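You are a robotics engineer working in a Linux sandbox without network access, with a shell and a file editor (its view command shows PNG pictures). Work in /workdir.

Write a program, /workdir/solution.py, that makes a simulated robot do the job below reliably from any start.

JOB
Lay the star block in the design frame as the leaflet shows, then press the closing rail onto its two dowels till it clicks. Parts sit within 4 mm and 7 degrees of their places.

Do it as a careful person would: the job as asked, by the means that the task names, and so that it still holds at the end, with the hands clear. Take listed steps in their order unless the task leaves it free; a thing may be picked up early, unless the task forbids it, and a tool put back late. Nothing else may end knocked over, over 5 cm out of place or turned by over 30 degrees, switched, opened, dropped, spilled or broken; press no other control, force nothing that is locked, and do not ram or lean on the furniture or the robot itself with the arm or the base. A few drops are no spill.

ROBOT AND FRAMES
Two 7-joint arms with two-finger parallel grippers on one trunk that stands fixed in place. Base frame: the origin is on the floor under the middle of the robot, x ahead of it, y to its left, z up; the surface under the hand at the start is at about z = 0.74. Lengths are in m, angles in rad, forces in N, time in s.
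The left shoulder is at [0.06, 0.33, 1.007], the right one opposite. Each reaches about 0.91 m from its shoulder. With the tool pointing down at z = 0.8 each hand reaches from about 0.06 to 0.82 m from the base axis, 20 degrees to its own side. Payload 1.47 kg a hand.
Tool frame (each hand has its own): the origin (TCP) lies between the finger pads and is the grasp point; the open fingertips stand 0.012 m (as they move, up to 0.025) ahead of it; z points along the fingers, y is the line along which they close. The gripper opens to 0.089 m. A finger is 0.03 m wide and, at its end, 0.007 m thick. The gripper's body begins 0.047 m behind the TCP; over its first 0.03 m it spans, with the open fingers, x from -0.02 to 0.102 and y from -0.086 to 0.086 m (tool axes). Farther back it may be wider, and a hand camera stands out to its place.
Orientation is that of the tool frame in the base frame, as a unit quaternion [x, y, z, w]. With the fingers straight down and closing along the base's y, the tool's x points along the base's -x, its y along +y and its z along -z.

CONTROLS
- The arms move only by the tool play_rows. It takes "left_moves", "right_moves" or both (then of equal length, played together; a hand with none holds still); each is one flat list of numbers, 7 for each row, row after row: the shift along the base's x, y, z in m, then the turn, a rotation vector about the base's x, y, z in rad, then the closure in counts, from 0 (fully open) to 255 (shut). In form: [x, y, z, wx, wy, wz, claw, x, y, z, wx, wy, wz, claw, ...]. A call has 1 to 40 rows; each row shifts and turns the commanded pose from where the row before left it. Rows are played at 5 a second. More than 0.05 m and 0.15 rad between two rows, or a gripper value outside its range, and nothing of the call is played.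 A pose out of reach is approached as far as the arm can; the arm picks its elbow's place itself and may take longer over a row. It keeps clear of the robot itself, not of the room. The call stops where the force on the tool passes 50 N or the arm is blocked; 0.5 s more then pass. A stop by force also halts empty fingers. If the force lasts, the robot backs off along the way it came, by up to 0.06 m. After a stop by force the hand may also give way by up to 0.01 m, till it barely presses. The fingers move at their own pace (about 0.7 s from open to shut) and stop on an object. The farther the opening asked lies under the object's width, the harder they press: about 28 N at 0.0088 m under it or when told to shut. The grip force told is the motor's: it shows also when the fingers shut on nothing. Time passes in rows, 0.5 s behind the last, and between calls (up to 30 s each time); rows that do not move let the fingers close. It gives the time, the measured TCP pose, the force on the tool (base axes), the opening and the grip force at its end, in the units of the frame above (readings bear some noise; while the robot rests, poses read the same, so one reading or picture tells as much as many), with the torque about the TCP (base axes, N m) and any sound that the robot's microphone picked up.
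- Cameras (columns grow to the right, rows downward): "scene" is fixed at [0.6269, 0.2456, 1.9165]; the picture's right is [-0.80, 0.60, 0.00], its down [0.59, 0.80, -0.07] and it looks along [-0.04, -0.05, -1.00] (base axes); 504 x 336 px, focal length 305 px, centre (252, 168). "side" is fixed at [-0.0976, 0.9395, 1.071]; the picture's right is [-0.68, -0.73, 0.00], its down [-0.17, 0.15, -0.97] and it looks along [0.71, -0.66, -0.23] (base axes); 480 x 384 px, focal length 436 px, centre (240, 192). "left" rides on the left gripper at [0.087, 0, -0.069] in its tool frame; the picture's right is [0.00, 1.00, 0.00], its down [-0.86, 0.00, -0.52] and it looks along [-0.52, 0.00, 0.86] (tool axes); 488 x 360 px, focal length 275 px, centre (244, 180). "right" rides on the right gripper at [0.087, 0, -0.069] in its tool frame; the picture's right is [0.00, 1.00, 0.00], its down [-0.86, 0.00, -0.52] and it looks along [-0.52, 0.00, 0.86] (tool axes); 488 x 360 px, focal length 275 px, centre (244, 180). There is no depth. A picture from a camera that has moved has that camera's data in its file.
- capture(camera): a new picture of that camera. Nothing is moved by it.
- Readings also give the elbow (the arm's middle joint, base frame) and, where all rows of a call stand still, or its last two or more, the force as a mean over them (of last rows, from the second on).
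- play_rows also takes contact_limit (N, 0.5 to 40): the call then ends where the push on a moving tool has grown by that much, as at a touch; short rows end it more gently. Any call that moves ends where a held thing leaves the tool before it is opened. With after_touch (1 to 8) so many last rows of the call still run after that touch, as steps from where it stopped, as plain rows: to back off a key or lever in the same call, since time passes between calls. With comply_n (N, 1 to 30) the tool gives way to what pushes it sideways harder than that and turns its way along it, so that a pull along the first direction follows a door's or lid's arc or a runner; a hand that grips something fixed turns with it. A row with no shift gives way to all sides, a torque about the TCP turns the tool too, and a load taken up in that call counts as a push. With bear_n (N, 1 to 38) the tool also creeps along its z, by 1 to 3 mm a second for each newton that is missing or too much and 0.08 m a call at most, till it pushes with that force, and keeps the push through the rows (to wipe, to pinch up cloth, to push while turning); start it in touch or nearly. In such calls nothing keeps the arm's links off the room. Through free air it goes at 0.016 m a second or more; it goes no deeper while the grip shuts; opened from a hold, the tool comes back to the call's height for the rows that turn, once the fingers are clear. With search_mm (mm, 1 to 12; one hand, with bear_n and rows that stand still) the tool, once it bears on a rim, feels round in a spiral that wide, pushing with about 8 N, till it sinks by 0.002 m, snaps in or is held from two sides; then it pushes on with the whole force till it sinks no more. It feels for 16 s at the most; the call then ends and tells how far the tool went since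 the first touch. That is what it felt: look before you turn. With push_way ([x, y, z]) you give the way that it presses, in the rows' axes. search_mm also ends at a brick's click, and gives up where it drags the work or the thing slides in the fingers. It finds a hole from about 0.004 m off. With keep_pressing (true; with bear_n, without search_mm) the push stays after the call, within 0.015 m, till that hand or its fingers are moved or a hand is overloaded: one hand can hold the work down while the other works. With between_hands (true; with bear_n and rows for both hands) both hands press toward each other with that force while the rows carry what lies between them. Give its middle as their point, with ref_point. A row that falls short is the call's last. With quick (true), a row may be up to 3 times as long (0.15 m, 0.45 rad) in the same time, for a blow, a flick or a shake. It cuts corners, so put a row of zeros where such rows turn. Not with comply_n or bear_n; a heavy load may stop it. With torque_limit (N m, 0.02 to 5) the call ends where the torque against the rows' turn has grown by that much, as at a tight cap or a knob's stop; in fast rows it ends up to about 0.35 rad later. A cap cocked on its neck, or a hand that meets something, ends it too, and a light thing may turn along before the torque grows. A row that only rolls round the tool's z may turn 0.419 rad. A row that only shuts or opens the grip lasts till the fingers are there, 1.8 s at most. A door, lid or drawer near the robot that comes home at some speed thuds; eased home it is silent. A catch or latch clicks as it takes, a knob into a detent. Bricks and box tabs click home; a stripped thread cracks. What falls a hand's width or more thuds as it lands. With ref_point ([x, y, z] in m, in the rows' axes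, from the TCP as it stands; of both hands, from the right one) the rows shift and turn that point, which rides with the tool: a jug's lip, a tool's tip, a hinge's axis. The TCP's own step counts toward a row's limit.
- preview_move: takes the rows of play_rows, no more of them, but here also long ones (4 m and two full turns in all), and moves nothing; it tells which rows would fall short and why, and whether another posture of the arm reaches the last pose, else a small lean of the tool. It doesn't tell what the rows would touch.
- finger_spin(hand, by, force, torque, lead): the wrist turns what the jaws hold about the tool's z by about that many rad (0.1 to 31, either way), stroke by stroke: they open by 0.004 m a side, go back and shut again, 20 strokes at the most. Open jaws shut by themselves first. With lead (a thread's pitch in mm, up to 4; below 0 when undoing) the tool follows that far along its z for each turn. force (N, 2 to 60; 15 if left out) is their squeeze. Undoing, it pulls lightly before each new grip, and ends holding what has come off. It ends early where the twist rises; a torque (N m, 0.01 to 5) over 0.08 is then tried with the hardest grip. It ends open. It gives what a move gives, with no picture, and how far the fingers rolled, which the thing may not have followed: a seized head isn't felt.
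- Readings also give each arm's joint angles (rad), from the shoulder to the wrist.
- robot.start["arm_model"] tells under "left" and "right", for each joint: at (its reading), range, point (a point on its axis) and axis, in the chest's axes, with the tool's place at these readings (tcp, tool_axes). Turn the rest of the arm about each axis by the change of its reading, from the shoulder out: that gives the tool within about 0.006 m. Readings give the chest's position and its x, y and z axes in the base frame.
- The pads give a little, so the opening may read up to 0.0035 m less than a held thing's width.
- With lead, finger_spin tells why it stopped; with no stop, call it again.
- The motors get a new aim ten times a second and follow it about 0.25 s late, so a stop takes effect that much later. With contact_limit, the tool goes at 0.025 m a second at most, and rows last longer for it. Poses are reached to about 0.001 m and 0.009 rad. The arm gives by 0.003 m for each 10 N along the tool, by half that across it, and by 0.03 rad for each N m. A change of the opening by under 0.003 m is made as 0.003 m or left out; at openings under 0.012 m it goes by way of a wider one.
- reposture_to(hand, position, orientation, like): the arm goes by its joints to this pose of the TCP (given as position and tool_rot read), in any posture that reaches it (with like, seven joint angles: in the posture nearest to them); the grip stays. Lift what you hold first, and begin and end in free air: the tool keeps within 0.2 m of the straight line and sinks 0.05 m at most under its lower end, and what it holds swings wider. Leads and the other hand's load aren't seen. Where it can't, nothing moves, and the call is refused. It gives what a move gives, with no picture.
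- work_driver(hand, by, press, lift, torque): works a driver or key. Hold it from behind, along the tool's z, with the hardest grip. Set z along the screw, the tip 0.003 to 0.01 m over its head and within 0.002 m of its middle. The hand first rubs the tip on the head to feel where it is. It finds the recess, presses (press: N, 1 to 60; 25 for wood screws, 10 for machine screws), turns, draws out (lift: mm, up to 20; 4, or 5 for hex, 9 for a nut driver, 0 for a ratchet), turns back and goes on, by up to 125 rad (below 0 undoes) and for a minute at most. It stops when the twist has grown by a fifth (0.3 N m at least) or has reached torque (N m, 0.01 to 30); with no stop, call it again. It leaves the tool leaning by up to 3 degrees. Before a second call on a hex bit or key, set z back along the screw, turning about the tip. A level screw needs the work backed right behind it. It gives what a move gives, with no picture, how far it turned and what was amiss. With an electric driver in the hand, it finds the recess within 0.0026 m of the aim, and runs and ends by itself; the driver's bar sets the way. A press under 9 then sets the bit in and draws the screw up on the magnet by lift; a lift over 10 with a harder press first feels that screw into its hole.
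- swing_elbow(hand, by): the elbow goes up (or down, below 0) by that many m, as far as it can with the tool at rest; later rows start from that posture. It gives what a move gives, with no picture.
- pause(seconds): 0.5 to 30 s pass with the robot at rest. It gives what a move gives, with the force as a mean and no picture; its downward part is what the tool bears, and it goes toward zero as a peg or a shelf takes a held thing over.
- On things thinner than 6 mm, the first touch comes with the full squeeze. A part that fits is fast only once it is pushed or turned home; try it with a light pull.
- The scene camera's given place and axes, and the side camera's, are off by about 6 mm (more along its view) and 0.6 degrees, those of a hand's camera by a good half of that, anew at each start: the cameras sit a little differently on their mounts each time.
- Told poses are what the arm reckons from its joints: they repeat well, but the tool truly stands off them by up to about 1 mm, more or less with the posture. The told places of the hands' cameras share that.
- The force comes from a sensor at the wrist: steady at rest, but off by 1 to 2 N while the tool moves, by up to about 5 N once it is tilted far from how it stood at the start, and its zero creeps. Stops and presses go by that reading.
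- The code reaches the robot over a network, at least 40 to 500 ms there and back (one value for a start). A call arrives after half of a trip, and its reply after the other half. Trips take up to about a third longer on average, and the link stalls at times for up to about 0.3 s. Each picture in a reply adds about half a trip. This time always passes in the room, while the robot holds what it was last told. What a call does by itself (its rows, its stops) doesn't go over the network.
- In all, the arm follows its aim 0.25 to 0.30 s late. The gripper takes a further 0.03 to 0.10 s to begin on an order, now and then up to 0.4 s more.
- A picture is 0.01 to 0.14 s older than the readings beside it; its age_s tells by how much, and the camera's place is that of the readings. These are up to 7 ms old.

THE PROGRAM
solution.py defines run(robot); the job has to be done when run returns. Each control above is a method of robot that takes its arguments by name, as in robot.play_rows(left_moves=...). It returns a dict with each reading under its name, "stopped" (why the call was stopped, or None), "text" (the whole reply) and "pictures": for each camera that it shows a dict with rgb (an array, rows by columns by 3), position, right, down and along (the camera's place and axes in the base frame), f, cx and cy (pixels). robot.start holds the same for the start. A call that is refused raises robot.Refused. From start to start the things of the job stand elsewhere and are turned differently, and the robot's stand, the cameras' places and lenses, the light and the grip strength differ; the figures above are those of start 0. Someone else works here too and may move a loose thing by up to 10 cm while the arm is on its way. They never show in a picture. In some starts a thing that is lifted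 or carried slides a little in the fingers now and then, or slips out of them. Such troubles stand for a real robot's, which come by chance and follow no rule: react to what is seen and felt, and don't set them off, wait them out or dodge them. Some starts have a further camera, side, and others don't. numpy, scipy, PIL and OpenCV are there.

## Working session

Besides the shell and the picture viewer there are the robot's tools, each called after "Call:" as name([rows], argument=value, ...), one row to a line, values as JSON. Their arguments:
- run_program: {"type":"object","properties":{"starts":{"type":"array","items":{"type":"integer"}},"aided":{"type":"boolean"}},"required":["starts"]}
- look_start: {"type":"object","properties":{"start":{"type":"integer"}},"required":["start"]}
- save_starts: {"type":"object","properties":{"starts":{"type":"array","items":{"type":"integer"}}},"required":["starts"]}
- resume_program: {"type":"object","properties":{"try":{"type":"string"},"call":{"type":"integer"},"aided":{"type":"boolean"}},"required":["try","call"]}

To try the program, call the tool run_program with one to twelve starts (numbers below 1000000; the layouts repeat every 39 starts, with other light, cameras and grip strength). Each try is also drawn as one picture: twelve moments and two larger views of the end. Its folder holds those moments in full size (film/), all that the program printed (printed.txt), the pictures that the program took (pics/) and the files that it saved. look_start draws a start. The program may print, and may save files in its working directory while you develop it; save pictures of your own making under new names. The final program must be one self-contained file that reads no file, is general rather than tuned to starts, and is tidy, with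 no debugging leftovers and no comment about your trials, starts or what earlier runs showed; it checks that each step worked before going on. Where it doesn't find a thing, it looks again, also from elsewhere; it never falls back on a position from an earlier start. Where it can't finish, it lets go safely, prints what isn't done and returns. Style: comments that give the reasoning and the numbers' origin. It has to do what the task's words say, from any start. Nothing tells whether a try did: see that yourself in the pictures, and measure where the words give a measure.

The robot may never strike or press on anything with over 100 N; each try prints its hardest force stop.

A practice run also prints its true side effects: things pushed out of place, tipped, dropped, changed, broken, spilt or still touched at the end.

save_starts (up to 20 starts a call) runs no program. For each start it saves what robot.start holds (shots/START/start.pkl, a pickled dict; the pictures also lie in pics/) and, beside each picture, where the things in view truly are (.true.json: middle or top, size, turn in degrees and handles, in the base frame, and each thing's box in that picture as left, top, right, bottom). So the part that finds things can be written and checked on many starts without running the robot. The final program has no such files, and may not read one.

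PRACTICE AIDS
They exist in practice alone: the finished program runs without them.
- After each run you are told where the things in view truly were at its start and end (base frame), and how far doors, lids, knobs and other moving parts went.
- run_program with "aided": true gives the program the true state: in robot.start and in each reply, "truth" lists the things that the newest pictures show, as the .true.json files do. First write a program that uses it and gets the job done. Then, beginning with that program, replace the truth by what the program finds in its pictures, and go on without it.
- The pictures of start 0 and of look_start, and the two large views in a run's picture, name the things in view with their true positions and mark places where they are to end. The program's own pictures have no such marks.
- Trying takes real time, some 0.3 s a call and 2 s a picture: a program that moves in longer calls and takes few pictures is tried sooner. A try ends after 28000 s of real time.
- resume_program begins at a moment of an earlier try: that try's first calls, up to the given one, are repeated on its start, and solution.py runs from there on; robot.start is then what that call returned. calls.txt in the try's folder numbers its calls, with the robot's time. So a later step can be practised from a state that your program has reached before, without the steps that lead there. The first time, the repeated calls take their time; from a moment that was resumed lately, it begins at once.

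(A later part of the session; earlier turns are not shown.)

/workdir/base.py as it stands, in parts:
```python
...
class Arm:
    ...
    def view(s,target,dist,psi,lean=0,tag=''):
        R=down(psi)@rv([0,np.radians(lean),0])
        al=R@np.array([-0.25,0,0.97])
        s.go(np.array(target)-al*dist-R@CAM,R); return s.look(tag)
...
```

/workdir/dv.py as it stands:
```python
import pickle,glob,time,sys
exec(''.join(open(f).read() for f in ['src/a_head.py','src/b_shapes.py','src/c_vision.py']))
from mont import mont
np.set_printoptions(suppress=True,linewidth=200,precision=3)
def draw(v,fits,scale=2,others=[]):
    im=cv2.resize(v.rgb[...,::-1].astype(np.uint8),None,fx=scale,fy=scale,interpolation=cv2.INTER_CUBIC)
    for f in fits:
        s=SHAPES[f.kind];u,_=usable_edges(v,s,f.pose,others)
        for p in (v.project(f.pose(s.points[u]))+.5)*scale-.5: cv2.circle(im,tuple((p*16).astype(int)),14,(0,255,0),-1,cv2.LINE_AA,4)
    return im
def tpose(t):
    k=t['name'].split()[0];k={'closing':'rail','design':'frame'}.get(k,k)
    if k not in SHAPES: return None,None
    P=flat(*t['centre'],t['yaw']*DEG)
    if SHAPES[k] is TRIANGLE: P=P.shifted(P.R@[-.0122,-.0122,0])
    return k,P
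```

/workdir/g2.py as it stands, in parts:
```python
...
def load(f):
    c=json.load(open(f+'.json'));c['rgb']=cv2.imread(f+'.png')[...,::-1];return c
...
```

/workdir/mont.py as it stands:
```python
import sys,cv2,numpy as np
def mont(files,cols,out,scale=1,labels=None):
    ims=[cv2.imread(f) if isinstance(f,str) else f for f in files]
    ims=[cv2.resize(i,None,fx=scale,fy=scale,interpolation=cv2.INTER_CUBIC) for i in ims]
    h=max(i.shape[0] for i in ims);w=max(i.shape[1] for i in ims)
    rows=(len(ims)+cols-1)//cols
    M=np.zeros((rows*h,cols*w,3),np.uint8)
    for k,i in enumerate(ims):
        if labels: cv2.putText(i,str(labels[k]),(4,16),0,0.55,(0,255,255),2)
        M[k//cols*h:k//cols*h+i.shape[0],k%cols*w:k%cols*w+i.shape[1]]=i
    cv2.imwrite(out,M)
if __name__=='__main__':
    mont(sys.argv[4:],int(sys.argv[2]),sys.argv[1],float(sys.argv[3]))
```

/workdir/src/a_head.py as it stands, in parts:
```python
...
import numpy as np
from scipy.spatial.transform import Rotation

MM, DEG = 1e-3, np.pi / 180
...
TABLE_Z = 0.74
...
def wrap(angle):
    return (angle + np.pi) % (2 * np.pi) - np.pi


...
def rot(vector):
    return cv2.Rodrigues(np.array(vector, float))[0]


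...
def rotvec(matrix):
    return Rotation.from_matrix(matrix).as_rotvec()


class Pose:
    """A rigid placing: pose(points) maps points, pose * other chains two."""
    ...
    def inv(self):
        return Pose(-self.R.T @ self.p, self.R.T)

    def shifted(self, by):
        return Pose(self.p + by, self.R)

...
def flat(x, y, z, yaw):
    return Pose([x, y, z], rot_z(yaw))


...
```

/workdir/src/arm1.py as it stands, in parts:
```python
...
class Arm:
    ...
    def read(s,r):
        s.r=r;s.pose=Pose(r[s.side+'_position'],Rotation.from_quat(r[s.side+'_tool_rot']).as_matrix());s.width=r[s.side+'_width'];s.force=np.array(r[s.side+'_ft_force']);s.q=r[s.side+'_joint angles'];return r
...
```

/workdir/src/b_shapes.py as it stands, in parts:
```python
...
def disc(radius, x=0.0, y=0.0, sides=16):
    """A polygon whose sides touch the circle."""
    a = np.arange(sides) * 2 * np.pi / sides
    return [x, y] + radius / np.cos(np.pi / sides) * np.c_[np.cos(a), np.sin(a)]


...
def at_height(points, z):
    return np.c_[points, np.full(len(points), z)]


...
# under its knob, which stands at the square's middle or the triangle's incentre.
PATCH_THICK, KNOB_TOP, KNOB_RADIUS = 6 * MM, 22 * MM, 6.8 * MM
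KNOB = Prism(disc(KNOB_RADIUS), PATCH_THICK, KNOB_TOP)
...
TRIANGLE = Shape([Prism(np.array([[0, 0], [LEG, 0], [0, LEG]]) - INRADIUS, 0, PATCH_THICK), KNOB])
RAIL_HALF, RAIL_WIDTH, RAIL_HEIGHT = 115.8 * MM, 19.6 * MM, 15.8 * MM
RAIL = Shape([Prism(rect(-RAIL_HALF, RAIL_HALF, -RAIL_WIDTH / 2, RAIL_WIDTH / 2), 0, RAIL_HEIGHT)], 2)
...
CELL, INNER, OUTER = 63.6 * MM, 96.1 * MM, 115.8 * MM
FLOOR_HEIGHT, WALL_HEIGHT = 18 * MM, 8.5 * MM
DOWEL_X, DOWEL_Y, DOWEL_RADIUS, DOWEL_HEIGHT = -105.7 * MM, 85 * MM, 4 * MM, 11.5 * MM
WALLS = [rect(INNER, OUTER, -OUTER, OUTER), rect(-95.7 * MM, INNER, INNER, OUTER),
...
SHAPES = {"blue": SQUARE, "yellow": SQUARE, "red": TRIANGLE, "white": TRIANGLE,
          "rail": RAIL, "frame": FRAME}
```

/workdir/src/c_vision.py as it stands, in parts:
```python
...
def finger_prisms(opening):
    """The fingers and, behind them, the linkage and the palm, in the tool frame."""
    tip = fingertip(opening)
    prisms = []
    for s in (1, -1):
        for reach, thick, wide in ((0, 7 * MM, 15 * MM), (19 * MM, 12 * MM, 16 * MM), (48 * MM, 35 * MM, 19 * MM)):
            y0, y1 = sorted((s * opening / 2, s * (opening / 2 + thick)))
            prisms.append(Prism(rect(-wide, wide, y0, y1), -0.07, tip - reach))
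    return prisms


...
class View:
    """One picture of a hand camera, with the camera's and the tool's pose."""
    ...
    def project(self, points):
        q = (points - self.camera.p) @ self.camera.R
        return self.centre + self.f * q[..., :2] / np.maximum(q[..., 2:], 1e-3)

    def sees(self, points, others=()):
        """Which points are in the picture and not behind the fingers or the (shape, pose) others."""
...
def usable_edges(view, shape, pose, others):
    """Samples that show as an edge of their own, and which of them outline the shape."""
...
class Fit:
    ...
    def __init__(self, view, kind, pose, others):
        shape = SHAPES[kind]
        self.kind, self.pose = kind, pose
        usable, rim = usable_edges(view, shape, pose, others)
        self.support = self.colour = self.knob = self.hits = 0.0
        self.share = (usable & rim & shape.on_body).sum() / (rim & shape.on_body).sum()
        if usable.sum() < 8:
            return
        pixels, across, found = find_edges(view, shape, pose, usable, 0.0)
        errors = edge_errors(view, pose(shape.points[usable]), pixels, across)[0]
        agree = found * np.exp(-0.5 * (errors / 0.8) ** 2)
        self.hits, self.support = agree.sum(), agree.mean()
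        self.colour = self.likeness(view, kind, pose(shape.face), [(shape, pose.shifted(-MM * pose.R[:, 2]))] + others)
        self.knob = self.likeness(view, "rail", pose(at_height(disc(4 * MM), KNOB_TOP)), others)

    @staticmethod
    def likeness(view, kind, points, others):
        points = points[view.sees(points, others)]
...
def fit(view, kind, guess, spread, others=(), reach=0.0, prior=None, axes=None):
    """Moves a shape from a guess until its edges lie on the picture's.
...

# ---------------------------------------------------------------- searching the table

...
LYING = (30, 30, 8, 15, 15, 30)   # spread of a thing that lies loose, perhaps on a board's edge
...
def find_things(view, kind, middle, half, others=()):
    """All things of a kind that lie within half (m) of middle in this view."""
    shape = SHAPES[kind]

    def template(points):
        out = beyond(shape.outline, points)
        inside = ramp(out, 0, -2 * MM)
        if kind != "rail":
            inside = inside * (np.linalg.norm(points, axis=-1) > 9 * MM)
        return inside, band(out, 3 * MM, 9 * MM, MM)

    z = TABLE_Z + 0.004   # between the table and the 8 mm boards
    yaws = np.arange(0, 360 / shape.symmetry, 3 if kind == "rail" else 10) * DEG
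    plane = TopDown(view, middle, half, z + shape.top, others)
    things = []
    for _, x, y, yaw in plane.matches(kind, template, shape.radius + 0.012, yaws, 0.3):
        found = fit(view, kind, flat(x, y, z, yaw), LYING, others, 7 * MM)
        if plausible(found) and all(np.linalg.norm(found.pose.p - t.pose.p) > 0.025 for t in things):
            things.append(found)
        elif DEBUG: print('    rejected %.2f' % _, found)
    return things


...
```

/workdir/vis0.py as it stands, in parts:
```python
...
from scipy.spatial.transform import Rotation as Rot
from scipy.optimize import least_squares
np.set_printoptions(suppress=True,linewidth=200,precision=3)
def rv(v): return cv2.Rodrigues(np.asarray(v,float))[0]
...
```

```bash
cd /workdir && python - <<'EOF'
import re
b=open('src/b_shapes.py').read()
b=b.replace("6 * MM, 22 * MM, 6.8 * MM","6 * MM, 23 * MM, 7 * MM").replace("115.8 * MM, 19.6 * MM, 15.8 * MM","116 * MM, 20 * MM, 16 * MM")
b=b.replace("FLOOR_HEIGHT, WALL_HEIGHT = 18 * MM, 8.5 * MM","FLOOR_HEIGHT, WALL_HEIGHT = 19 * MM, 8 * MM").replace("4 * MM, 11.5 * MM","4 * MM, 12 * MM")
open('src/b_shapes.py','w').write(b)
c=open('src/c_vision.py').read()
c=c.replace("(48 * MM, 35 * MM, 19 * MM)","(48 * MM, 26 * MM, 19 * MM)")
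c=c.replace("""        usable, rim = usable_edges(view, shape, pose, others)
        self.support = self.colour = self.knob = self.hits = 0.0
        self.share = (usable & rim & shape.on_body).sum() / (rim & shape.on_body).sum()
""","""        usable = usable_edges(view, shape, pose, others)[0]
        self.view, self.points = view, shape.points[usable]
        self.support = self.colour = self.knob = self.hits = 0.0
        self.share = view.sees(pose(shape.face), others).mean()
""")
c+='''

def camera_mount(fits):
    """The camera's true pose on its told one: that under which all views agree on the frame."""
    def errors(x):
        mount, frame = Pose(x[:3], rot(x[3:6])), flat(*x[6:])
        gaps = []
        for f in fits:
            points = f.points[np.linspace(0, len(f.points) - 1, 20).astype(int)]
            seen = f.view.told * mount * f.view.camera.inv() * f.pose
            gaps.append((seen(points) - frame(points)).ravel() / (3 * MM))
        return np.r_[np.concatenate(gaps), x[:3] / (4 * MM), x[3:6] / (0.4 * DEG), (x[8] - TABLE_Z - FLOOR_HEIGHT) / PZ]

    first = fits[0].pose
    result = least_squares(errors, np.r_[np.zeros(6), first.p, first.yaw], x_scale=MM)
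    return Pose(result.x[:3], rot(result.x[3:6])), flat(*result.x[6:]), 3 * MM * np.abs(result.fun[:-7]).max()
PZ=1
'''
open('src/c_vision.py','w').write(c)
a=open('src/a_head.py').read().replace("from scipy.spatial","from scipy.optimize import least_squares\nfrom scipy.spatial")
open('src/a_head.py','w').write(a)
EOF
cat > t3.py <<'EOF'
exec(open('dv.py').read())
M={};ims=[]
for s in (3,8,14,17,18,22,23,29):
    S,T=pickle.load(open(f'runs/007_start{s}/shots.pkl','rb'))
    t=[t for t in T if 'frame' in t['name']][0];F=flat(*t['centre'][:2],.759,(t['yaw']+90)*DEG)
    for side in('left','right'):
        if side=='right' and s in(8,22): continue
        mount=Pose();G=F
        for it in range(2):
            fits=[fit(View(c,mount,c['width']),'frame',G,(5,5,5,1,1,1)) for c in S if c['tag']=='cal' and c['side']==side]
            mount,G,worst=camera_mount([f for f in fits if f.hits>50])
        print(s,side,mount.p*1e3,rotvec(mount.R)/DEG,(G.p-F.p)*1e3,'%.2f'%((G.yaw-F.yaw)/DEG),'worst %.2f'%(worst*1e3),[(int(f.hits),round(f.support,2)) for f in fits])
        M[s,side]=(mount.p,mount.R)
        if s in(3,) : ims+=[draw(f.view,[f],1) for f in fits]
pickle.dump(M,open('mounts.pkl','wb'));mont(ims,4,'v/a.png')
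EOF
python t3.py
```

```text
3 left [2.118 0.777 0.132] [-0.121  0.19   0.087] [-0.769  2.09   3.335] 0.25 worst 4.41 [(218, np.float64(0.54)), (244, np.float64(0.65)), (220, np.float64(0.55)), (311, np.float64(0.88))]
3 right [-1.429 -0.478 -0.285] [-0.03  -0.225 -0.113] [-1.643 -0.476 -2.876] 0.31 worst 1.12 [(428, np.float64(0.9)), (317, np.float64(0.95)), (393, np.float64(0.93)), (305, np.float64(0.95))]
8 left [1.768 0.616 0.333] [-0.005  0.04  -0.006] [ 0.862 -0.702 -2.882] -0.56 worst 1.29 [(387, np.float64(0.95)), (341, np.float64(0.96)), (388, np.float64(0.96)), (305, np.float64(0.9))]
14 left [-0.466 -0.613 -0.406] [-0.011 -0.04  -0.014] [-0.943  0.574 -2.507] -0.67 worst 1.13 [(390, np.float64(0.96)), (357, np.float64(0.95)), (383, np.float64(0.96)), (306, np.float64(0.9))]
14 right [ 2.385 -1.542 -0.934] [-0.106  0.23   0.096] [ 0.065 -0.239 -2.365] -0.34 worst 1.16 [(444, np.float64(0.92)), (310, np.float64(0.95)), (410, np.float64(0.96)), (319, np.float64(0.96))]
17 left [ 2.423 -0.348 -0.215] [-0.138  0.181  0.066] [ 0.224 -0.764 -0.13 ] 0.22 worst 1.16 [(390, np.float64(0.96)), (346, np.float64(0.97)), (393, np.float64(0.96)), (302, np.float64(0.9))]
17 right [-1.059 -0.311 -0.182] [ 0.214 -0.088 -0.035] [ 0.389 -1.798 -4.562] -0.10 worst 1.03 [(421, np.float64(0.92)), (303, np.float64(0.95)), (382, np.float64(0.97)), (301, np.float64(0.95))]
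18 left [-0.737 -2.04  -1.239] [ 0.131 -0.037 -0.008] [ 0.123  0.945 -0.185] 0.20 worst 0.98 [(396, np.float64(0.96)), (347, np.float64(0.97)), (402, np.float64(0.96)), (305, np.float64(0.9))]
18 right [2.981 0.55  0.206] [ 0.057 -0.236 -0.189] [-0.031 -0.257  6.408] 0.21 worst 2.17 [(296, np.float64(0.6)), (164, np.float64(0.94)), (442, np.float64(0.92)), (235, np.float64(0.94))]
22 left [ 1.157 -1.837 -0.926] [-0.391  0.328  0.18 ] [-0.149 -0.417 -1.352] 0.21 worst 2.85 [(392, np.float64(0.97)), (218, np.float64(0.56)), (233, np.float64(0.58)), (159, np.float64(0.45))]
23 left [1.418 3.322 1.999] [-0.095  0.068  0.015] [0.01  0.151 4.621] 0.18 worst 1.02 [(368, np.float64(0.93)), (345, np.float64(0.94)), (363, np.float64(0.94)), (301, np.float64(0.88))]
23 right [-1.41   0.141  0.052] [-0.142 -0.151 -0.069] [0.548 1.109 0.697] 0.03 worst 1.34 [(343, np.float64(0.92)), (362, np.float64(0.94)), (384, np.float64(0.95)), (319, np.float64(0.93))]
29 left [ 2.467 -0.766 -0.471] [-0.05   0.197  0.074] [-0.444  0.843  0.791] 0.19 worst 0.99 [(387, np.float64(0.95)), (366, np.float64(0.97)), (379, np.float64(0.95)), (312, np.float64(0.9))]
29 right [ 0.497 -0.603 -0.37 ] [-0.14  -0.034 -0.034] [0.197 1.303 3.173] 0.62 worst 0.92 [(404, np.float64(0.94)), (339, np.float64(0.95)), (407, np.float64(0.94)), (310, np.float64(0.93))]
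```

View /workdir/v/a.png

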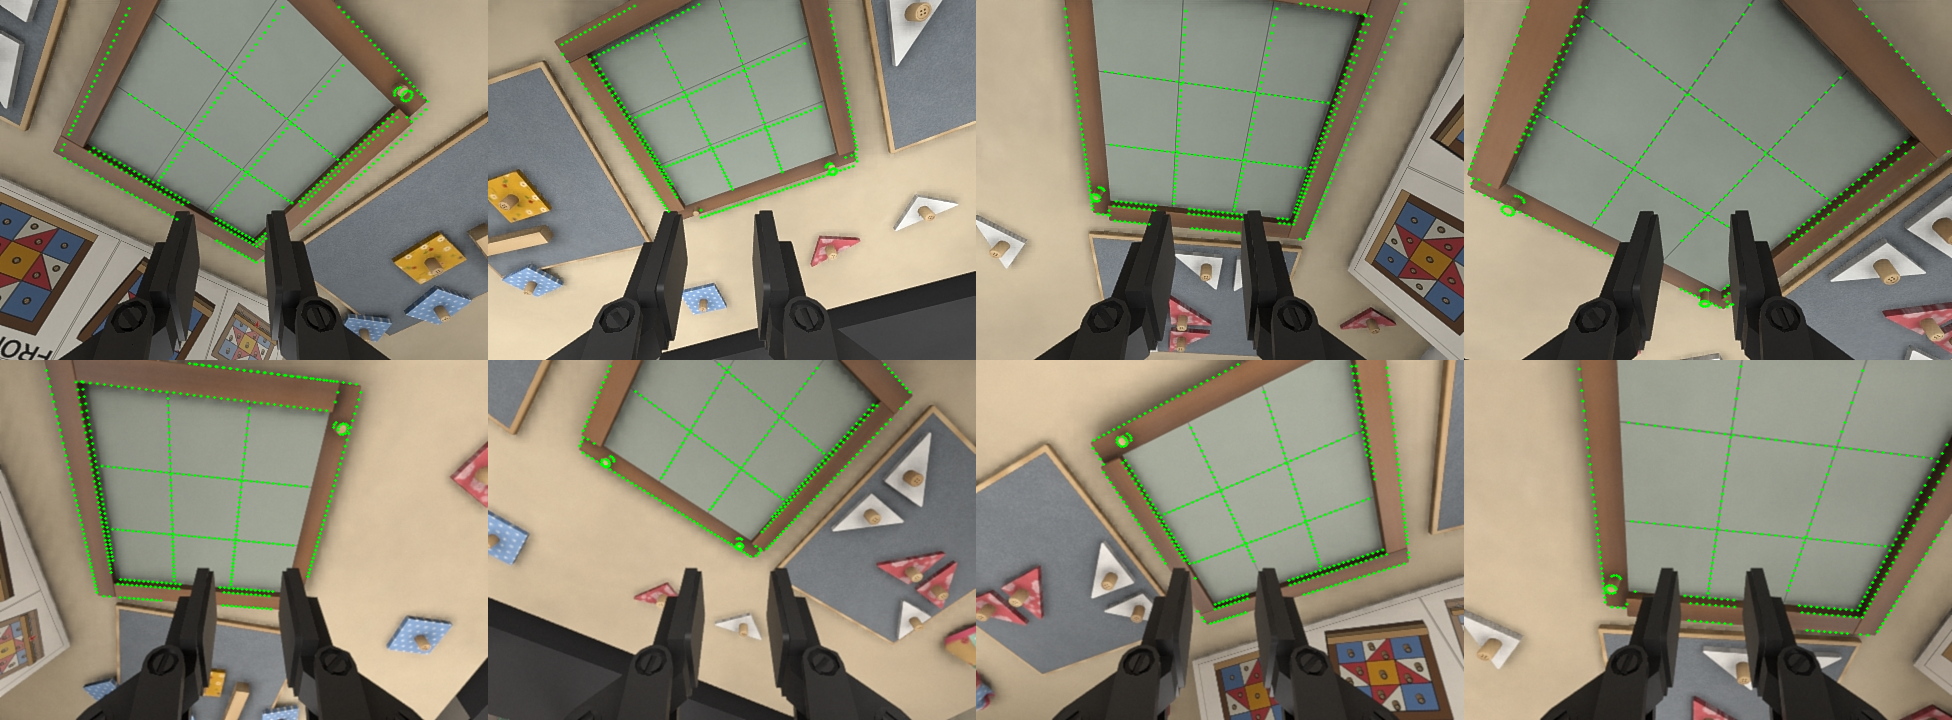

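```bash
cd /workdir && python - <<'EOF'
c=open('src/c_vision.py').read()
i=c.index("# ---------------------------------------------------------------- searching the table")
c=c[:i]+'''def best_fit(view, kind, guesses, spread, others=(), reach=0.0, enough=0.88):
    """Tries guesses in turn until the picture bears one out well enough."""
    best = None
    for guess in guesses:
        found = fit(view, kind, guess, spread, others, reach)
        if best is None or found.score > best.score:
            best = found
        if best.support > enough:
            break
    return best


def ring(radius, count=6):
    """No offset, then level offsets all round."""
    return np.r_[np.zeros((1, 3)), at_height(disc(radius, sides=count), 0)]


def fit_frame(view, guess, others=(), spread=(4, 4, 4, 0.4, 0.4, 2)):
    return best_fit(view, "frame", [guess.shifted(d) for d in ring(5 * MM)], spread, others, enough=0.8)


def fit_loose(view, kind, guess, others=()):
    """A loose thing lies flat, or leans by up to 26 degrees on the edge of a board."""
    found = fit(view, kind, guess, (30, 30, 8, 1, 1, 30), others, 7 * MM)
    if found.support > 0.9 or found.colour < 0.5:
        return found
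    level = flat(*found.pose.p, found.pose.yaw)
    leaning = [Pose(level.p, rot(turn) @ level.R) for turn in ring(14 * DEG)]
    return max(found, best_fit(view, kind, leaning, (10, 10, 6, 8, 8, 15), others, 3 * MM, 0.92),
               key=lambda f: f.score)


'''+c[i:]
c=c.replace("""        self.support = self.colour = self.knob = self.hits = 0.0
""","""        self.support = self.colour = self.knob = self.hits = self.score = 0.0
""").replace("""KNOB_TOP)), others)

    @staticmethod""","""KNOB_TOP)), others)
        self.score = self.support + (0.3 * self.knob if shape.prisms[-1] is KNOB else 0)

    @staticmethod""")
c=c.replace("found = fit(view, kind, flat(x, y, z, yaw), LYING, others, 7 * MM)","found = fit_loose(view, kind, flat(x, y, z, yaw), others)")
c=c.replace("PZ=1\n","PZ=1.5*MM\n")
open('src/c_vision.py','w').write(c)
EOF
sed -i "s/fit(View(c,mount,c\['width'\]),'frame',G,(5,5,5,1,1,1))/fit_frame(View(c,mount,c['width']),G)/; s/round(f.support,2)/float('%.2f'%f.support)/" t3.py; python t3.py
cat > t4.py <<'EOF'
exec(open('dv.py').read())
M=pickle.load(open('mounts.pkl','rb'))
plausible0=plausible
rows=[];bad=[];t0=time.time()
def plausible(f): return f.colour>.5 and f.share>.5 and f.support>.4
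for s in (3,8,14,17,18,22,23,29):
    S,T=pickle.load(open(f'runs/007_start{s}/shots.pkl','rb'));TT=[(*tpose(t),t) for t in T if tpose(t)[0]]
    for i,c in enumerate(S):
        if (s,c['side']) not in M or c['tag']=='cal': continue
        v=View(c,Pose(*M[s,c['side']]),c['width']);sv=c['tag']=='survey'
        mid=v.camera.p if sv else v.tool([0,0,.1])
        for k in ('blue','yellow','rail','red','white'):
            fs=find_things(v,k,mid,.42 if sv else .2);used=set()
            for f in fs:
                d,j=min((np.linalg.norm((P.p-f.pose.p)[:2]),j) for j,(kk,P,t) in enumerate(TT) if kk==k);t=TT[j][2];n=SHAPES[k].symmetry
                ok=d<.012;dy=wrap((f.pose.yaw-TT[j][1].yaw)*n)/n/DEG
                if ok: used.add(j)
                rows.append((s,i,sv,k,ok,d*1e3,dy,f.pose.tilt/DEG-t['tilt'],f.support,f.colour,f.knob,f.share,(f.pose.p[2]-t['foot_top_z'][0])*1e3 if not t['tilt'] else 0,t['tilt']))
            for j,(kk,P,t) in enumerate(TT):
                if kk==k and j not in used and np.abs(P.p-mid)[:2].max()<(.40 if sv else .17) and v.sees(P.shifted([0,0,-.011])(SHAPES[k].face)).mean()>.85: print('missed',s,i,c['tag'],k,t['centre'],t['tilt'])
pickle.dump(rows,open('rows.pkl','wb'));print(time.time()-t0)
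for sv in(True,False):
  for k in ('blue','yellow','rail','red','white'):
    A=np.array([r[5:13] for r in rows if r[2]==sv and r[3]==k and r[4]])
    if len(A): print(sv,k,len(A),'d,dyaw,dtilt,dz 90%',np.percentile(np.abs(A[:,[0,1,2,7]]),90,0),'max',np.abs(A[:,[0,1,2,7]]).max(0),'sup,col,knob 5%',np.percentile(A[:,3:6],5,0),'min',A[:,3:6].min(0))
print('false:')
for r in rows:
    if not r[4] and r[8]>.55 and (r[10]>.3 or r[3]=='rail'): print(r[:4],np.array(r[5:12]))
EOF
python t4.py
```

```text
3 left [4.722 0.767 3.69 ] [-0.256  0.248  0.068] [-0.237 -0.491  0.391] 0.44 worst 0.93 [(376, 0.94), (365, 0.95), (374, 0.96), (309, 0.89)]
3 right [-1.427  0.785 -2.436] [-0.038 -0.226 -0.114] [-1.638 -0.476 -0.351] 0.31 worst 0.92 [(427, 0.9), (316, 0.95), (386, 0.93), (304, 0.94)]
8 left [ 1.754  1.882 -1.816] [-0.011  0.042 -0.005] [ 0.878 -0.7   -0.351] -0.55 worst 1.16 [(383, 0.95), (340, 0.96), (385, 0.96), (303, 0.89)]
14 left [-0.477  0.514 -2.27 ] [-0.01  -0.037 -0.013] [-0.93   0.577 -0.307] -0.67 worst 1.00 [(385, 0.95), (355, 0.95), (381, 0.96), (305, 0.9)]
14 right [ 2.409 -0.457 -2.699] [-0.102  0.226  0.093] [ 0.07  -0.236 -0.291] -0.35 worst 0.91 [(443, 0.92), (309, 0.95), (408, 0.96), (318, 0.96)]
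17 left [ 2.418 -0.23  -0.283] [-0.123  0.183  0.067] [ 0.232 -0.761 -0.017] 0.22 worst 1.05 [(389, 0.96), (345, 0.97), (392, 0.96), (300, 0.89)]
17 right [-1.091  1.678 -3.59 ] [ 0.199 -0.082 -0.03 ] [ 0.394 -1.797 -0.555] -0.10 worst 0.94 [(412, 0.92), (302, 0.94), (373, 0.96), (298, 0.95)]
18 left [-0.749 -1.934 -1.355] [ 0.138 -0.034 -0.006] [ 0.13   0.953 -0.022] 0.20 worst 0.86 [(396, 0.96), (348, 0.97), (401, 0.95), (303, 0.9)]
18 right [ 3.923 -1.622  5.608] [ 0.169 -0.132 -0.151] [ 1.441 -0.418  0.791] 0.21 worst 1.36 [(435, 0.86), (164, 0.94), (445, 0.92), (246, 0.94)]
22 left [ 2.759  0.302 -2.313] [-0.013  0.368  0.174] [-0.264  0.773 -0.297] 0.34 worst 0.94 [(390, 0.97), (379, 0.96), (370, 0.94), (321, 0.89)]
23 left [1.431 1.373 5.495] [-0.06   0.067  0.015] [0.024 0.141 0.562] 0.19 worst 0.82 [(370, 0.93), (349, 0.94), (371, 0.94), (301, 0.87)]
23 right [-1.385 -0.079  0.564] [-0.12  -0.155 -0.072] [0.561 1.115 0.078] 0.03 worst 1.20 [(345, 0.92), (362, 0.94), (384, 0.95), (319, 0.93)]
29 left [ 2.462 -1.065  0.135] [-0.036  0.198  0.075] [-0.433  0.845  0.095] 0.19 worst 0.87 [(389, 0.95), (369, 0.97), (383, 0.95), (311, 0.9)]
29 right [ 0.503 -1.926  2.015] [-0.115 -0.034 -0.034] [0.221 1.308 0.384] 0.62 worst 0.77 [(410, 0.95), (339, 0.95), (413, 0.94), (309, 0.93)]
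missed 23 20 red triangle patch2 red [0.636, -0.415, 0.759] 15
146.20600605010986
True blue 65 d,dyaw,dtilt,dz 90% [4.408 0.835 5.172 3.711] max [ 9.864  6.    16.705  6.605] sup,col,knob 5% [0.853 0.951 0.405] min [0.496 0.866 0.   ]
True yellow 19 d,dyaw,dtilt,dz 90% [3.509 0.64  0.282 3.013] max [5.93  0.875 0.361 4.202] sup,col,knob 5% [0.937 0.93  0.973] min [0.918 0.928 0.973]
True rail 13 d,dyaw,dtilt,dz 90% [5.748 1.286 3.169 4.816] max [ 6.505 10.681  7.117  6.654] sup,col,knob 5% [0.765 0.988 0.496] min [0.495 0.98  0.   ]
True red 45 d,dyaw,dtilt,dz 90% [ 8.35   9.059 14.707  6.273] max [ 11.683 139.129  18.387   8.623] sup,col,knob 5% [0.658 0.892 0.369] min [0.575 0.747 0.   ]
True white 36 d,dyaw,dtilt,dz 90% [ 3.761  1.702 13.136  5.104] max [  6.024 136.396  18.633   6.011] sup,col,knob 5% [0.797 0.926 0.666] min [0.737 0.68  0.622]
False blue 37 d,dyaw,dtilt,dz 90% [2.532 1.107 2.977 2.336] max [11.278  4.203 16.646  5.489] sup,col,knob 5% [0.667 0.902 0.439] min [0.478 0.853 0.   ]
False yellow 8 d,dyaw,dtilt,dz 90% [2.752 0.804 0.35  2.079] max [3.623 0.84  0.365 2.516] sup,col,knob 5% [0.86  0.899 0.279] min [0.843 0.898 0.   ]
False rail 15 d,dyaw,dtilt,dz 90% [5.462 1.034 1.562 3.241] max [6.854 2.271 2.126 3.517] sup,col,knob 5% [0.862 0.987 0.915] min [0.829 0.978 0.863]
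False red 21 d,dyaw,dtilt,dz 90% [  6.99  133.234  13.755   2.764] max [ 11.068 146.519  18.066   4.81 ] sup,col,knob 5% [0.517 0.83  0.438] min [0.503 0.771 0.   ]
False white 29 d,dyaw,dtilt,dz 90% [ 5.719 35.604  9.839  4.277] max [ 11.132 133.292  25.822   7.354] sup,col,knob 5% [0.598 0.846 0.637] min [0.525 0.764 0.   ]
false:
(3, 0, True, 'rail') [30.512 -4.398 15.518  0.878  0.978  1.     0.974]
(3, 7, False, 'rail') [14.526 -0.619 16.057  0.921  0.968  1.     0.503]
(3, 12, False, 'rail') [70.039  1.033  0.691  0.985  1.     1.     0.589]
(3, 12, False, 'rail') [43.695  1.008  0.666  0.985  1.     1.     0.589]
(3, 14, True, 'white') [367.44   -6.13   15.779   0.593   1.      0.991   1.   ]
(3, 14, True, 'white') [247.767 -23.582  12.956   0.696   1.      0.625   1.   ]
(8, 1, True, 'rail') [248.271  79.684 -13.37    0.713   0.774   0.591   0.766]
(8, 1, True, 'rail') [272.099  79.694 -13.362   0.696   0.737   0.805   0.803]
(8, 2, True, 'white') [ 280.534 -140.771   16.478    0.629    0.986    0.682    1.   ]
(8, 7, False, 'white') [349.264  88.953  15.427   0.692   0.711   0.52    0.902]
(8, 8, False, 'rail') [101.21    0.309   0.106   0.891   1.      1.      0.576]
(14, 1, True, 'rail') [22.361  3.836  8.703  0.922  0.962  1.     0.892]
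(14, 2, True, 'white') [342.621 -41.432  16.139   0.569   0.999   0.3     1.   ]
(14, 10, True, 'red') [198.794  49.854  16.853   0.555   0.575   0.659   1.   ]
(14, 10, True, 'white') [178.321  56.354  -1.304   0.713   1.      0.689   1.   ]
(17, 1, True, 'rail') [246.88   71.623   9.284   0.783   0.824   0.861   1.   ]
(17, 2, True, 'rail') [404.769  71.904  11.179   0.61    0.754   0.457   0.703]
(17, 2, True, 'white') [ 305.422 -132.206   17.73     0.674    0.995    0.5      1.   ]
(18, 0, True, 'rail') [76.369 -3.754  5.073  0.748  0.709  0.815  0.982]
(18, 1, True, 'rail') [202.758  86.923  16.214   0.878   0.59    0.922   1.   ]
(18, 2, True, 'white') [411.511  -8.24   17.862   0.567   0.885   0.725   1.   ]
(18, 11, False, 'rail') [55.432 -3.322 15.986  0.654  0.828  1.     0.763]
(18, 11, False, 'rail') [93.476 -3.316 15.986  0.613  0.681  1.     0.992]
(18, 11, False, 'rail') [15.735  0.314  2.898  0.904  0.904  1.     0.526]
(18, 13, False, 'rail') [18.387 -0.027  0.501  0.855  0.893  0.     0.632]
(18, 16, False, 'rail') [91.113 -0.125  0.332  0.977  0.998  0.93   0.589]
(18, 18, True, 'red') [285.83  132.494  -5.909   0.566   0.609   0.665   1.   ]
(22, 2, True, 'white') [ 267.34  -139.7     18.001    0.676    0.732    0.534    1.   ]
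(22, 7, False, 'rail') [34.812  1.059 -2.135  0.917  0.968  1.     0.742]
(22, 7, False, 'white') [ 346.313 -140.368   15.707    0.654    0.639    0.395    1.   ]
(22, 8, False, 'rail') [59.813  0.626  0.081  0.921  0.975  1.     0.653]
(22, 8, False, 'rail') [21.837  0.596  0.136  0.929  0.97   1.     0.653]
(23, 0, True, 'rail') [533.812  59.939  12.454   0.553   0.72    0.506   0.647]
(23, 1, True, 'rail') [40.371  0.026  6.616  0.631  0.829  1.     0.766]
(23, 2, True, 'rail') [250.269  54.322  16.993   0.797   0.615   0.503   0.853]
(23, 2, True, 'white') [ 312.165 -133.282   16.206    0.659    0.996    0.526    1.   ]
(29, 0, True, 'rail') [51.271 -1.65  -1.892  0.7    0.737  1.     0.816]
(29, 1, True, 'rail') [301.553  25.013  -2.315   0.59    0.563   0.404   0.845]
(29, 2, True, 'rail') [27.983  0.882  8.712  0.855  0.897  1.     0.971]
(29, 2, True, 'white') [ 304.088 -129.535   17.171    0.665    0.993    0.654    1.   ]
(29, 12, False, 'rail') [62.912 -0.057  0.294  0.839  0.932  1.     0.647]
(29, 14, True, 'red') [313.468 121.458  15.437   0.58    0.633   0.651   1.   ]
(29, 14, True, 'white') [250.334 -16.993  -0.083   0.746   0.998   0.793   0.98 ]
```

```bash
cd /workdir && cat > t5.py <<'EOF'
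exec(open('dv.py').read())
M=pickle.load(open('mounts.pkl','rb'))
def plausible(f): return f.colour>.5 and f.share>.5 and f.support>.4
ims=[];lab=[]
for s in (3,8,14,17,18,22,23,29):
    S,T=pickle.load(open(f'runs/007_start{s}/shots.pkl','rb'));TT=[(*tpose(t),t) for t in T if tpose(t)[0]]
    for i,c in enumerate(S):
        if (s,c['side']) not in M or c['tag'] in('cal','survey'): continue
        v=View(c,Pose(*M[s,c['side']]),c['width']);mid=v.tool([0,0,.055 if c['tag'][-1]=='2' else .11])
        k,P,t=min(TT,key=lambda x:np.linalg.norm(x[2]['centre']-mid));n=SHAPES[k].symmetry
        fs=find_things(v,k,mid,.2)
        f=min(fs,key=lambda f:np.linalg.norm(f.pose.p-P.p)) if fs else None
        if f:
            d=np.linalg.norm((P.p-f.pose.p)[:2])*1e3;dy=wrap((f.pose.yaw-P.yaw)*n)/n/DEG
            print(s,i,k,'d %.1f dy %.1f tilt %.1f/%d sup %.2f col %.2f knob %.2f sh %.2f z %.1f/%.0f'%(d,dy,f.pose.tilt/DEG,t['tilt'],f.support,f.colour,f.knob,f.share,f.pose.p[2]*1e3,t['foot_top_z'][0]*1e3))
        if not f or f.support<.85 or abs(f.pose.tilt/DEG-t['tilt'])>3:
            im=draw(v,[f] if f else [],2);u=(v.project(P.p)*2).astype(int).clip(160,[816,560]);ims.append(im[u[1]-160:u[1]+160,u[0]-160:u[0]+160].copy());lab.append(f'{s} {i}')
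mont(ims,6,'v/a.png',1,lab)
EOF
python t5.py
```

```text
3 7 blue d 1.8 dy 0.3 tilt 8.2/8 sup 0.92 col 0.93 knob 0.95 sh 1.00 z 747.0/740
3 8 blue d 1.8 dy 0.3 tilt 8.0/8 sup 0.89 col 0.93 knob 0.95 sh 0.87 z 746.8/740
3 9 blue d 1.8 dy 0.6 tilt 8.2/9 sup 0.93 col 0.93 knob 1.00 sh 1.00 z 747.5/740
3 10 blue d 1.7 dy 0.4 tilt 9.4/9 sup 0.84 col 0.92 knob 1.00 sh 0.82 z 747.7/740
3 11 rail d 1.8 dy 1.0 tilt 0.7/0 sup 0.95 col 1.00 knob 1.00 sh 0.74 z 745.8/748
3 12 rail d 5.2 dy 1.0 tilt 0.7/0 sup 0.98 col 1.00 knob 1.00 sh 0.59 z 746.4/748
3 19 red d 0.8 dy 0.5 tilt 0.1/0 sup 0.87 col 1.00 knob 1.00 sh 1.00 z 739.6/740
3 20 red d 1.4 dy 0.7 tilt 1.5/0 sup 0.90 col 1.00 knob 1.00 sh 0.81 z 740.6/740
8 7 rail d 6.9 dy 2.1 tilt 15.2/14 sup 0.94 col 1.00 knob 1.00 sh 1.00 z 741.3/740
8 8 rail d 5.2 dy -0.1 tilt 14.4/14 sup 0.88 col 1.00 knob 1.00 sh 0.85 z 743.5/740
14 7 rail d 3.1 dy -0.4 tilt 0.9/0 sup 0.95 col 1.00 knob 1.00 sh 1.00 z 744.8/748
14 8 rail d 3.8 dy -0.3 tilt 0.9/0 sup 0.95 col 1.00 knob 0.86 sh 0.90 z 744.7/748
14 15 red d 1.0 dy 1.0 tilt 1.9/14 sup 0.73 col 0.98 knob 1.00 sh 1.00 z 738.4/740
14 16 red d 2.1 dy 0.6 tilt 16.8/14 sup 0.77 col 0.98 knob 1.00 sh 0.99 z 738.0/740
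14 17 white d 4.0 dy -0.2 tilt 14.7/15 sup 0.93 col 0.96 knob 0.93 sh 1.00 z 747.3/740
14 18 white d 4.4 dy 0.2 tilt 14.9/15 sup 0.89 col 0.93 knob 0.98 sh 0.88 z 747.8/740
14 19 red d 1.0 dy 0.8 tilt 2.3/0 sup 0.90 col 0.99 knob 1.00 sh 1.00 z 738.6/740
14 20 red d 1.1 dy 0.5 tilt 1.4/0 sup 0.87 col 1.00 knob 1.00 sh 0.82 z 740.7/740
14 21 white d 3.4 dy -0.2 tilt 13.5/13 sup 0.90 col 1.00 knob 0.91 sh 1.00 z 745.0/740
14 22 white d 4.2 dy -0.2 tilt 12.4/13 sup 0.89 col 0.99 knob 1.00 sh 0.99 z 745.3/740
17 7 blue d 1.3 dy 0.9 tilt 7.0/6 sup 0.92 col 0.94 knob 1.00 sh 1.00 z 745.6/740
17 8 blue d 1.3 dy 0.8 tilt 6.0/6 sup 0.83 col 0.93 knob 1.00 sh 0.85 z 745.0/740
17 9 rail d 3.3 dy 0.8 tilt 3.1/0 sup 0.84 col 1.00 knob 1.00 sh 1.00 z 740.5/740
17 10 rail d 1.0 dy 0.4 tilt 1.6/0 sup 0.88 col 1.00 knob 1.00 sh 0.90 z 738.9/740
17 17 white d 2.3 dy 3.3 tilt 14.8/26 sup 0.71 col 0.92 knob 0.71 sh 1.00 z 747.8/722
17 18 white d 5.6 dy -0.8 tilt 16.7/26 sup 0.66 col 0.81 knob 0.89 sh 0.84 z 743.9/722
18 7 blue d 0.1 dy 1.6 tilt 9.9/9 sup 0.75 col 0.92 knob 1.00 sh 1.00 z 742.9/740
18 8 blue d 2.3 dy 2.6 tilt 10.6/9 sup 0.68 col 0.91 knob 1.00 sh 0.96 z 739.4/740
18 9 blue d 1.8 dy -0.1 tilt 7.3/7 sup 0.91 col 0.91 knob 0.93 sh 1.00 z 746.2/740
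18 10 blue d 1.8 dy -0.4 tilt 6.7/7 sup 0.88 col 0.91 knob 0.94 sh 0.88 z 745.6/740
18 11 blue d 1.3 dy 0.4 tilt 9.3/9 sup 0.89 col 0.94 knob 0.99 sh 1.00 z 745.9/740
18 12 blue d 1.3 dy 0.4 tilt 9.5/9 sup 0.89 col 0.94 knob 0.92 sh 0.85 z 745.9/740
18 13 blue d 1.0 dy 0.1 tilt 0.3/0 sup 0.93 col 0.95 knob 1.00 sh 1.00 z 741.1/740
18 14 blue d 1.0 dy 0.3 tilt 0.7/0 sup 0.85 col 0.94 knob 1.00 sh 0.89 z 740.6/740
18 15 rail d 4.3 dy -0.1 tilt 0.7/0 sup 0.96 col 1.00 knob 1.00 sh 1.00 z 744.5/748
18 16 rail d 5.5 dy -0.1 tilt 0.5/0 sup 0.96 col 1.00 knob 0.94 sh 0.86 z 745.2/748
18 23 red d 2.5 dy 0.6 tilt 16.4/19 sup 0.79 col 1.00 knob 1.00 sh 1.00 z 743.6/726
18 24 red d 4.1 dy 2.0 tilt 18.8/19 sup 0.80 col 1.00 knob 1.00 sh 1.00 z 748.1/726
18 25 red d 0.6 dy 0.2 tilt 1.3/0 sup 0.85 col 1.00 knob 1.00 sh 1.00 z 740.8/740
18 26 red d 0.3 dy -0.4 tilt 1.4/0 sup 0.86 col 1.00 knob 1.00 sh 0.87 z 742.1/740
22 7 rail d 0.5 dy 1.0 tilt 0.9/3 sup 0.94 col 1.00 knob 1.00 sh 0.71 z 740.5/740
22 8 rail d 25.0 dy 0.5 tilt 3.4/3 sup 0.93 col 0.97 knob 1.00 sh 0.65 z 741.7/740
23 7 blue d 0.6 dy 0.1 tilt 6.7/7 sup 0.88 col 0.93 knob 0.96 sh 1.00 z 745.9/740
23 8 blue d 4.1 dy -0.3 tilt 22.3/7 sup 0.54 col 0.92 knob 1.00 sh 0.95 z 744.2/740
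23 9 rail d 0.8 dy -0.2 tilt 0.2/0 sup 0.90 col 1.00 knob 1.00 sh 1.00 z 739.3/740
23 10 rail d 1.1 dy -0.3 tilt 0.3/0 sup 0.91 col 0.98 knob 0.97 sh 0.89 z 739.5/740
23 17 white d 3.1 dy 5.9 tilt 17.2/14 sup 0.69 col 0.93 knob 0.86 sh 1.00 z 742.0/740
23 18 white d 3.7 dy 1.8 tilt 13.4/14 sup 0.84 col 0.92 knob 1.00 sh 0.90 z 744.6/740
23 19 red d 12.9 dy -0.5 tilt 16.1/15 sup 0.48 col 0.85 knob 0.31 sh 1.00 z 744.2/740
23 20 red d 139.6 dy 30.6 tilt 18.5/15 sup 0.41 col 1.00 knob 0.00 sh 1.00 z 745.2/740
23 21 red d 1.1 dy 0.5 tilt 0.2/0 sup 0.91 col 1.00 knob 1.00 sh 1.00 z 739.1/740
23 22 red d 2.5 dy 0.3 tilt 1.5/0 sup 0.87 col 1.00 knob 0.99 sh 0.81 z 742.1/740
29 7 blue d 1.9 dy -0.3 tilt 10.2/10 sup 0.73 col 0.93 knob 0.95 sh 1.00 z 747.0/740
29 8 blue d 1.4 dy 0.9 tilt 11.7/10 sup 0.72 col 0.92 knob 0.99 sh 0.96 z 745.4/740
29 9 blue d 1.9 dy -0.0 tilt 9.4/9 sup 0.90 col 0.94 knob 0.94 sh 1.00 z 745.7/740
29 10 blue d 1.9 dy -0.3 tilt 8.2/9 sup 0.88 col 0.93 knob 0.97 sh 0.88 z 745.5/740
29 11 rail d 1.6 dy 0.4 tilt 1.8/3 sup 0.92 col 1.00 knob 1.00 sh 0.99 z 742.9/740
29 12 rail d 1.2 dy -0.1 tilt 3.5/3 sup 0.93 col 0.99 knob 1.00 sh 0.77 z 744.0/740
29 19 white d 5.0 dy 1.3 tilt 13.3/12 sup 0.90 col 1.00 knob 0.94 sh 1.00 z 747.8/740
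29 20 white d 6.9 dy 4.1 tilt 15.5/12 sup 0.76 col 1.00 knob 0.95 sh 0.89 z 749.2/740
29 21 white d 3.4 dy -2.2 tilt 16.6/16 sup 0.76 col 0.99 knob 1.00 sh 1.00 z 740.0/740
29 22 white d 3.8 dy -1.9 tilt 15.9/16 sup 0.59 col 0.95 knob 1.00 sh 0.99 z 736.9/740
```

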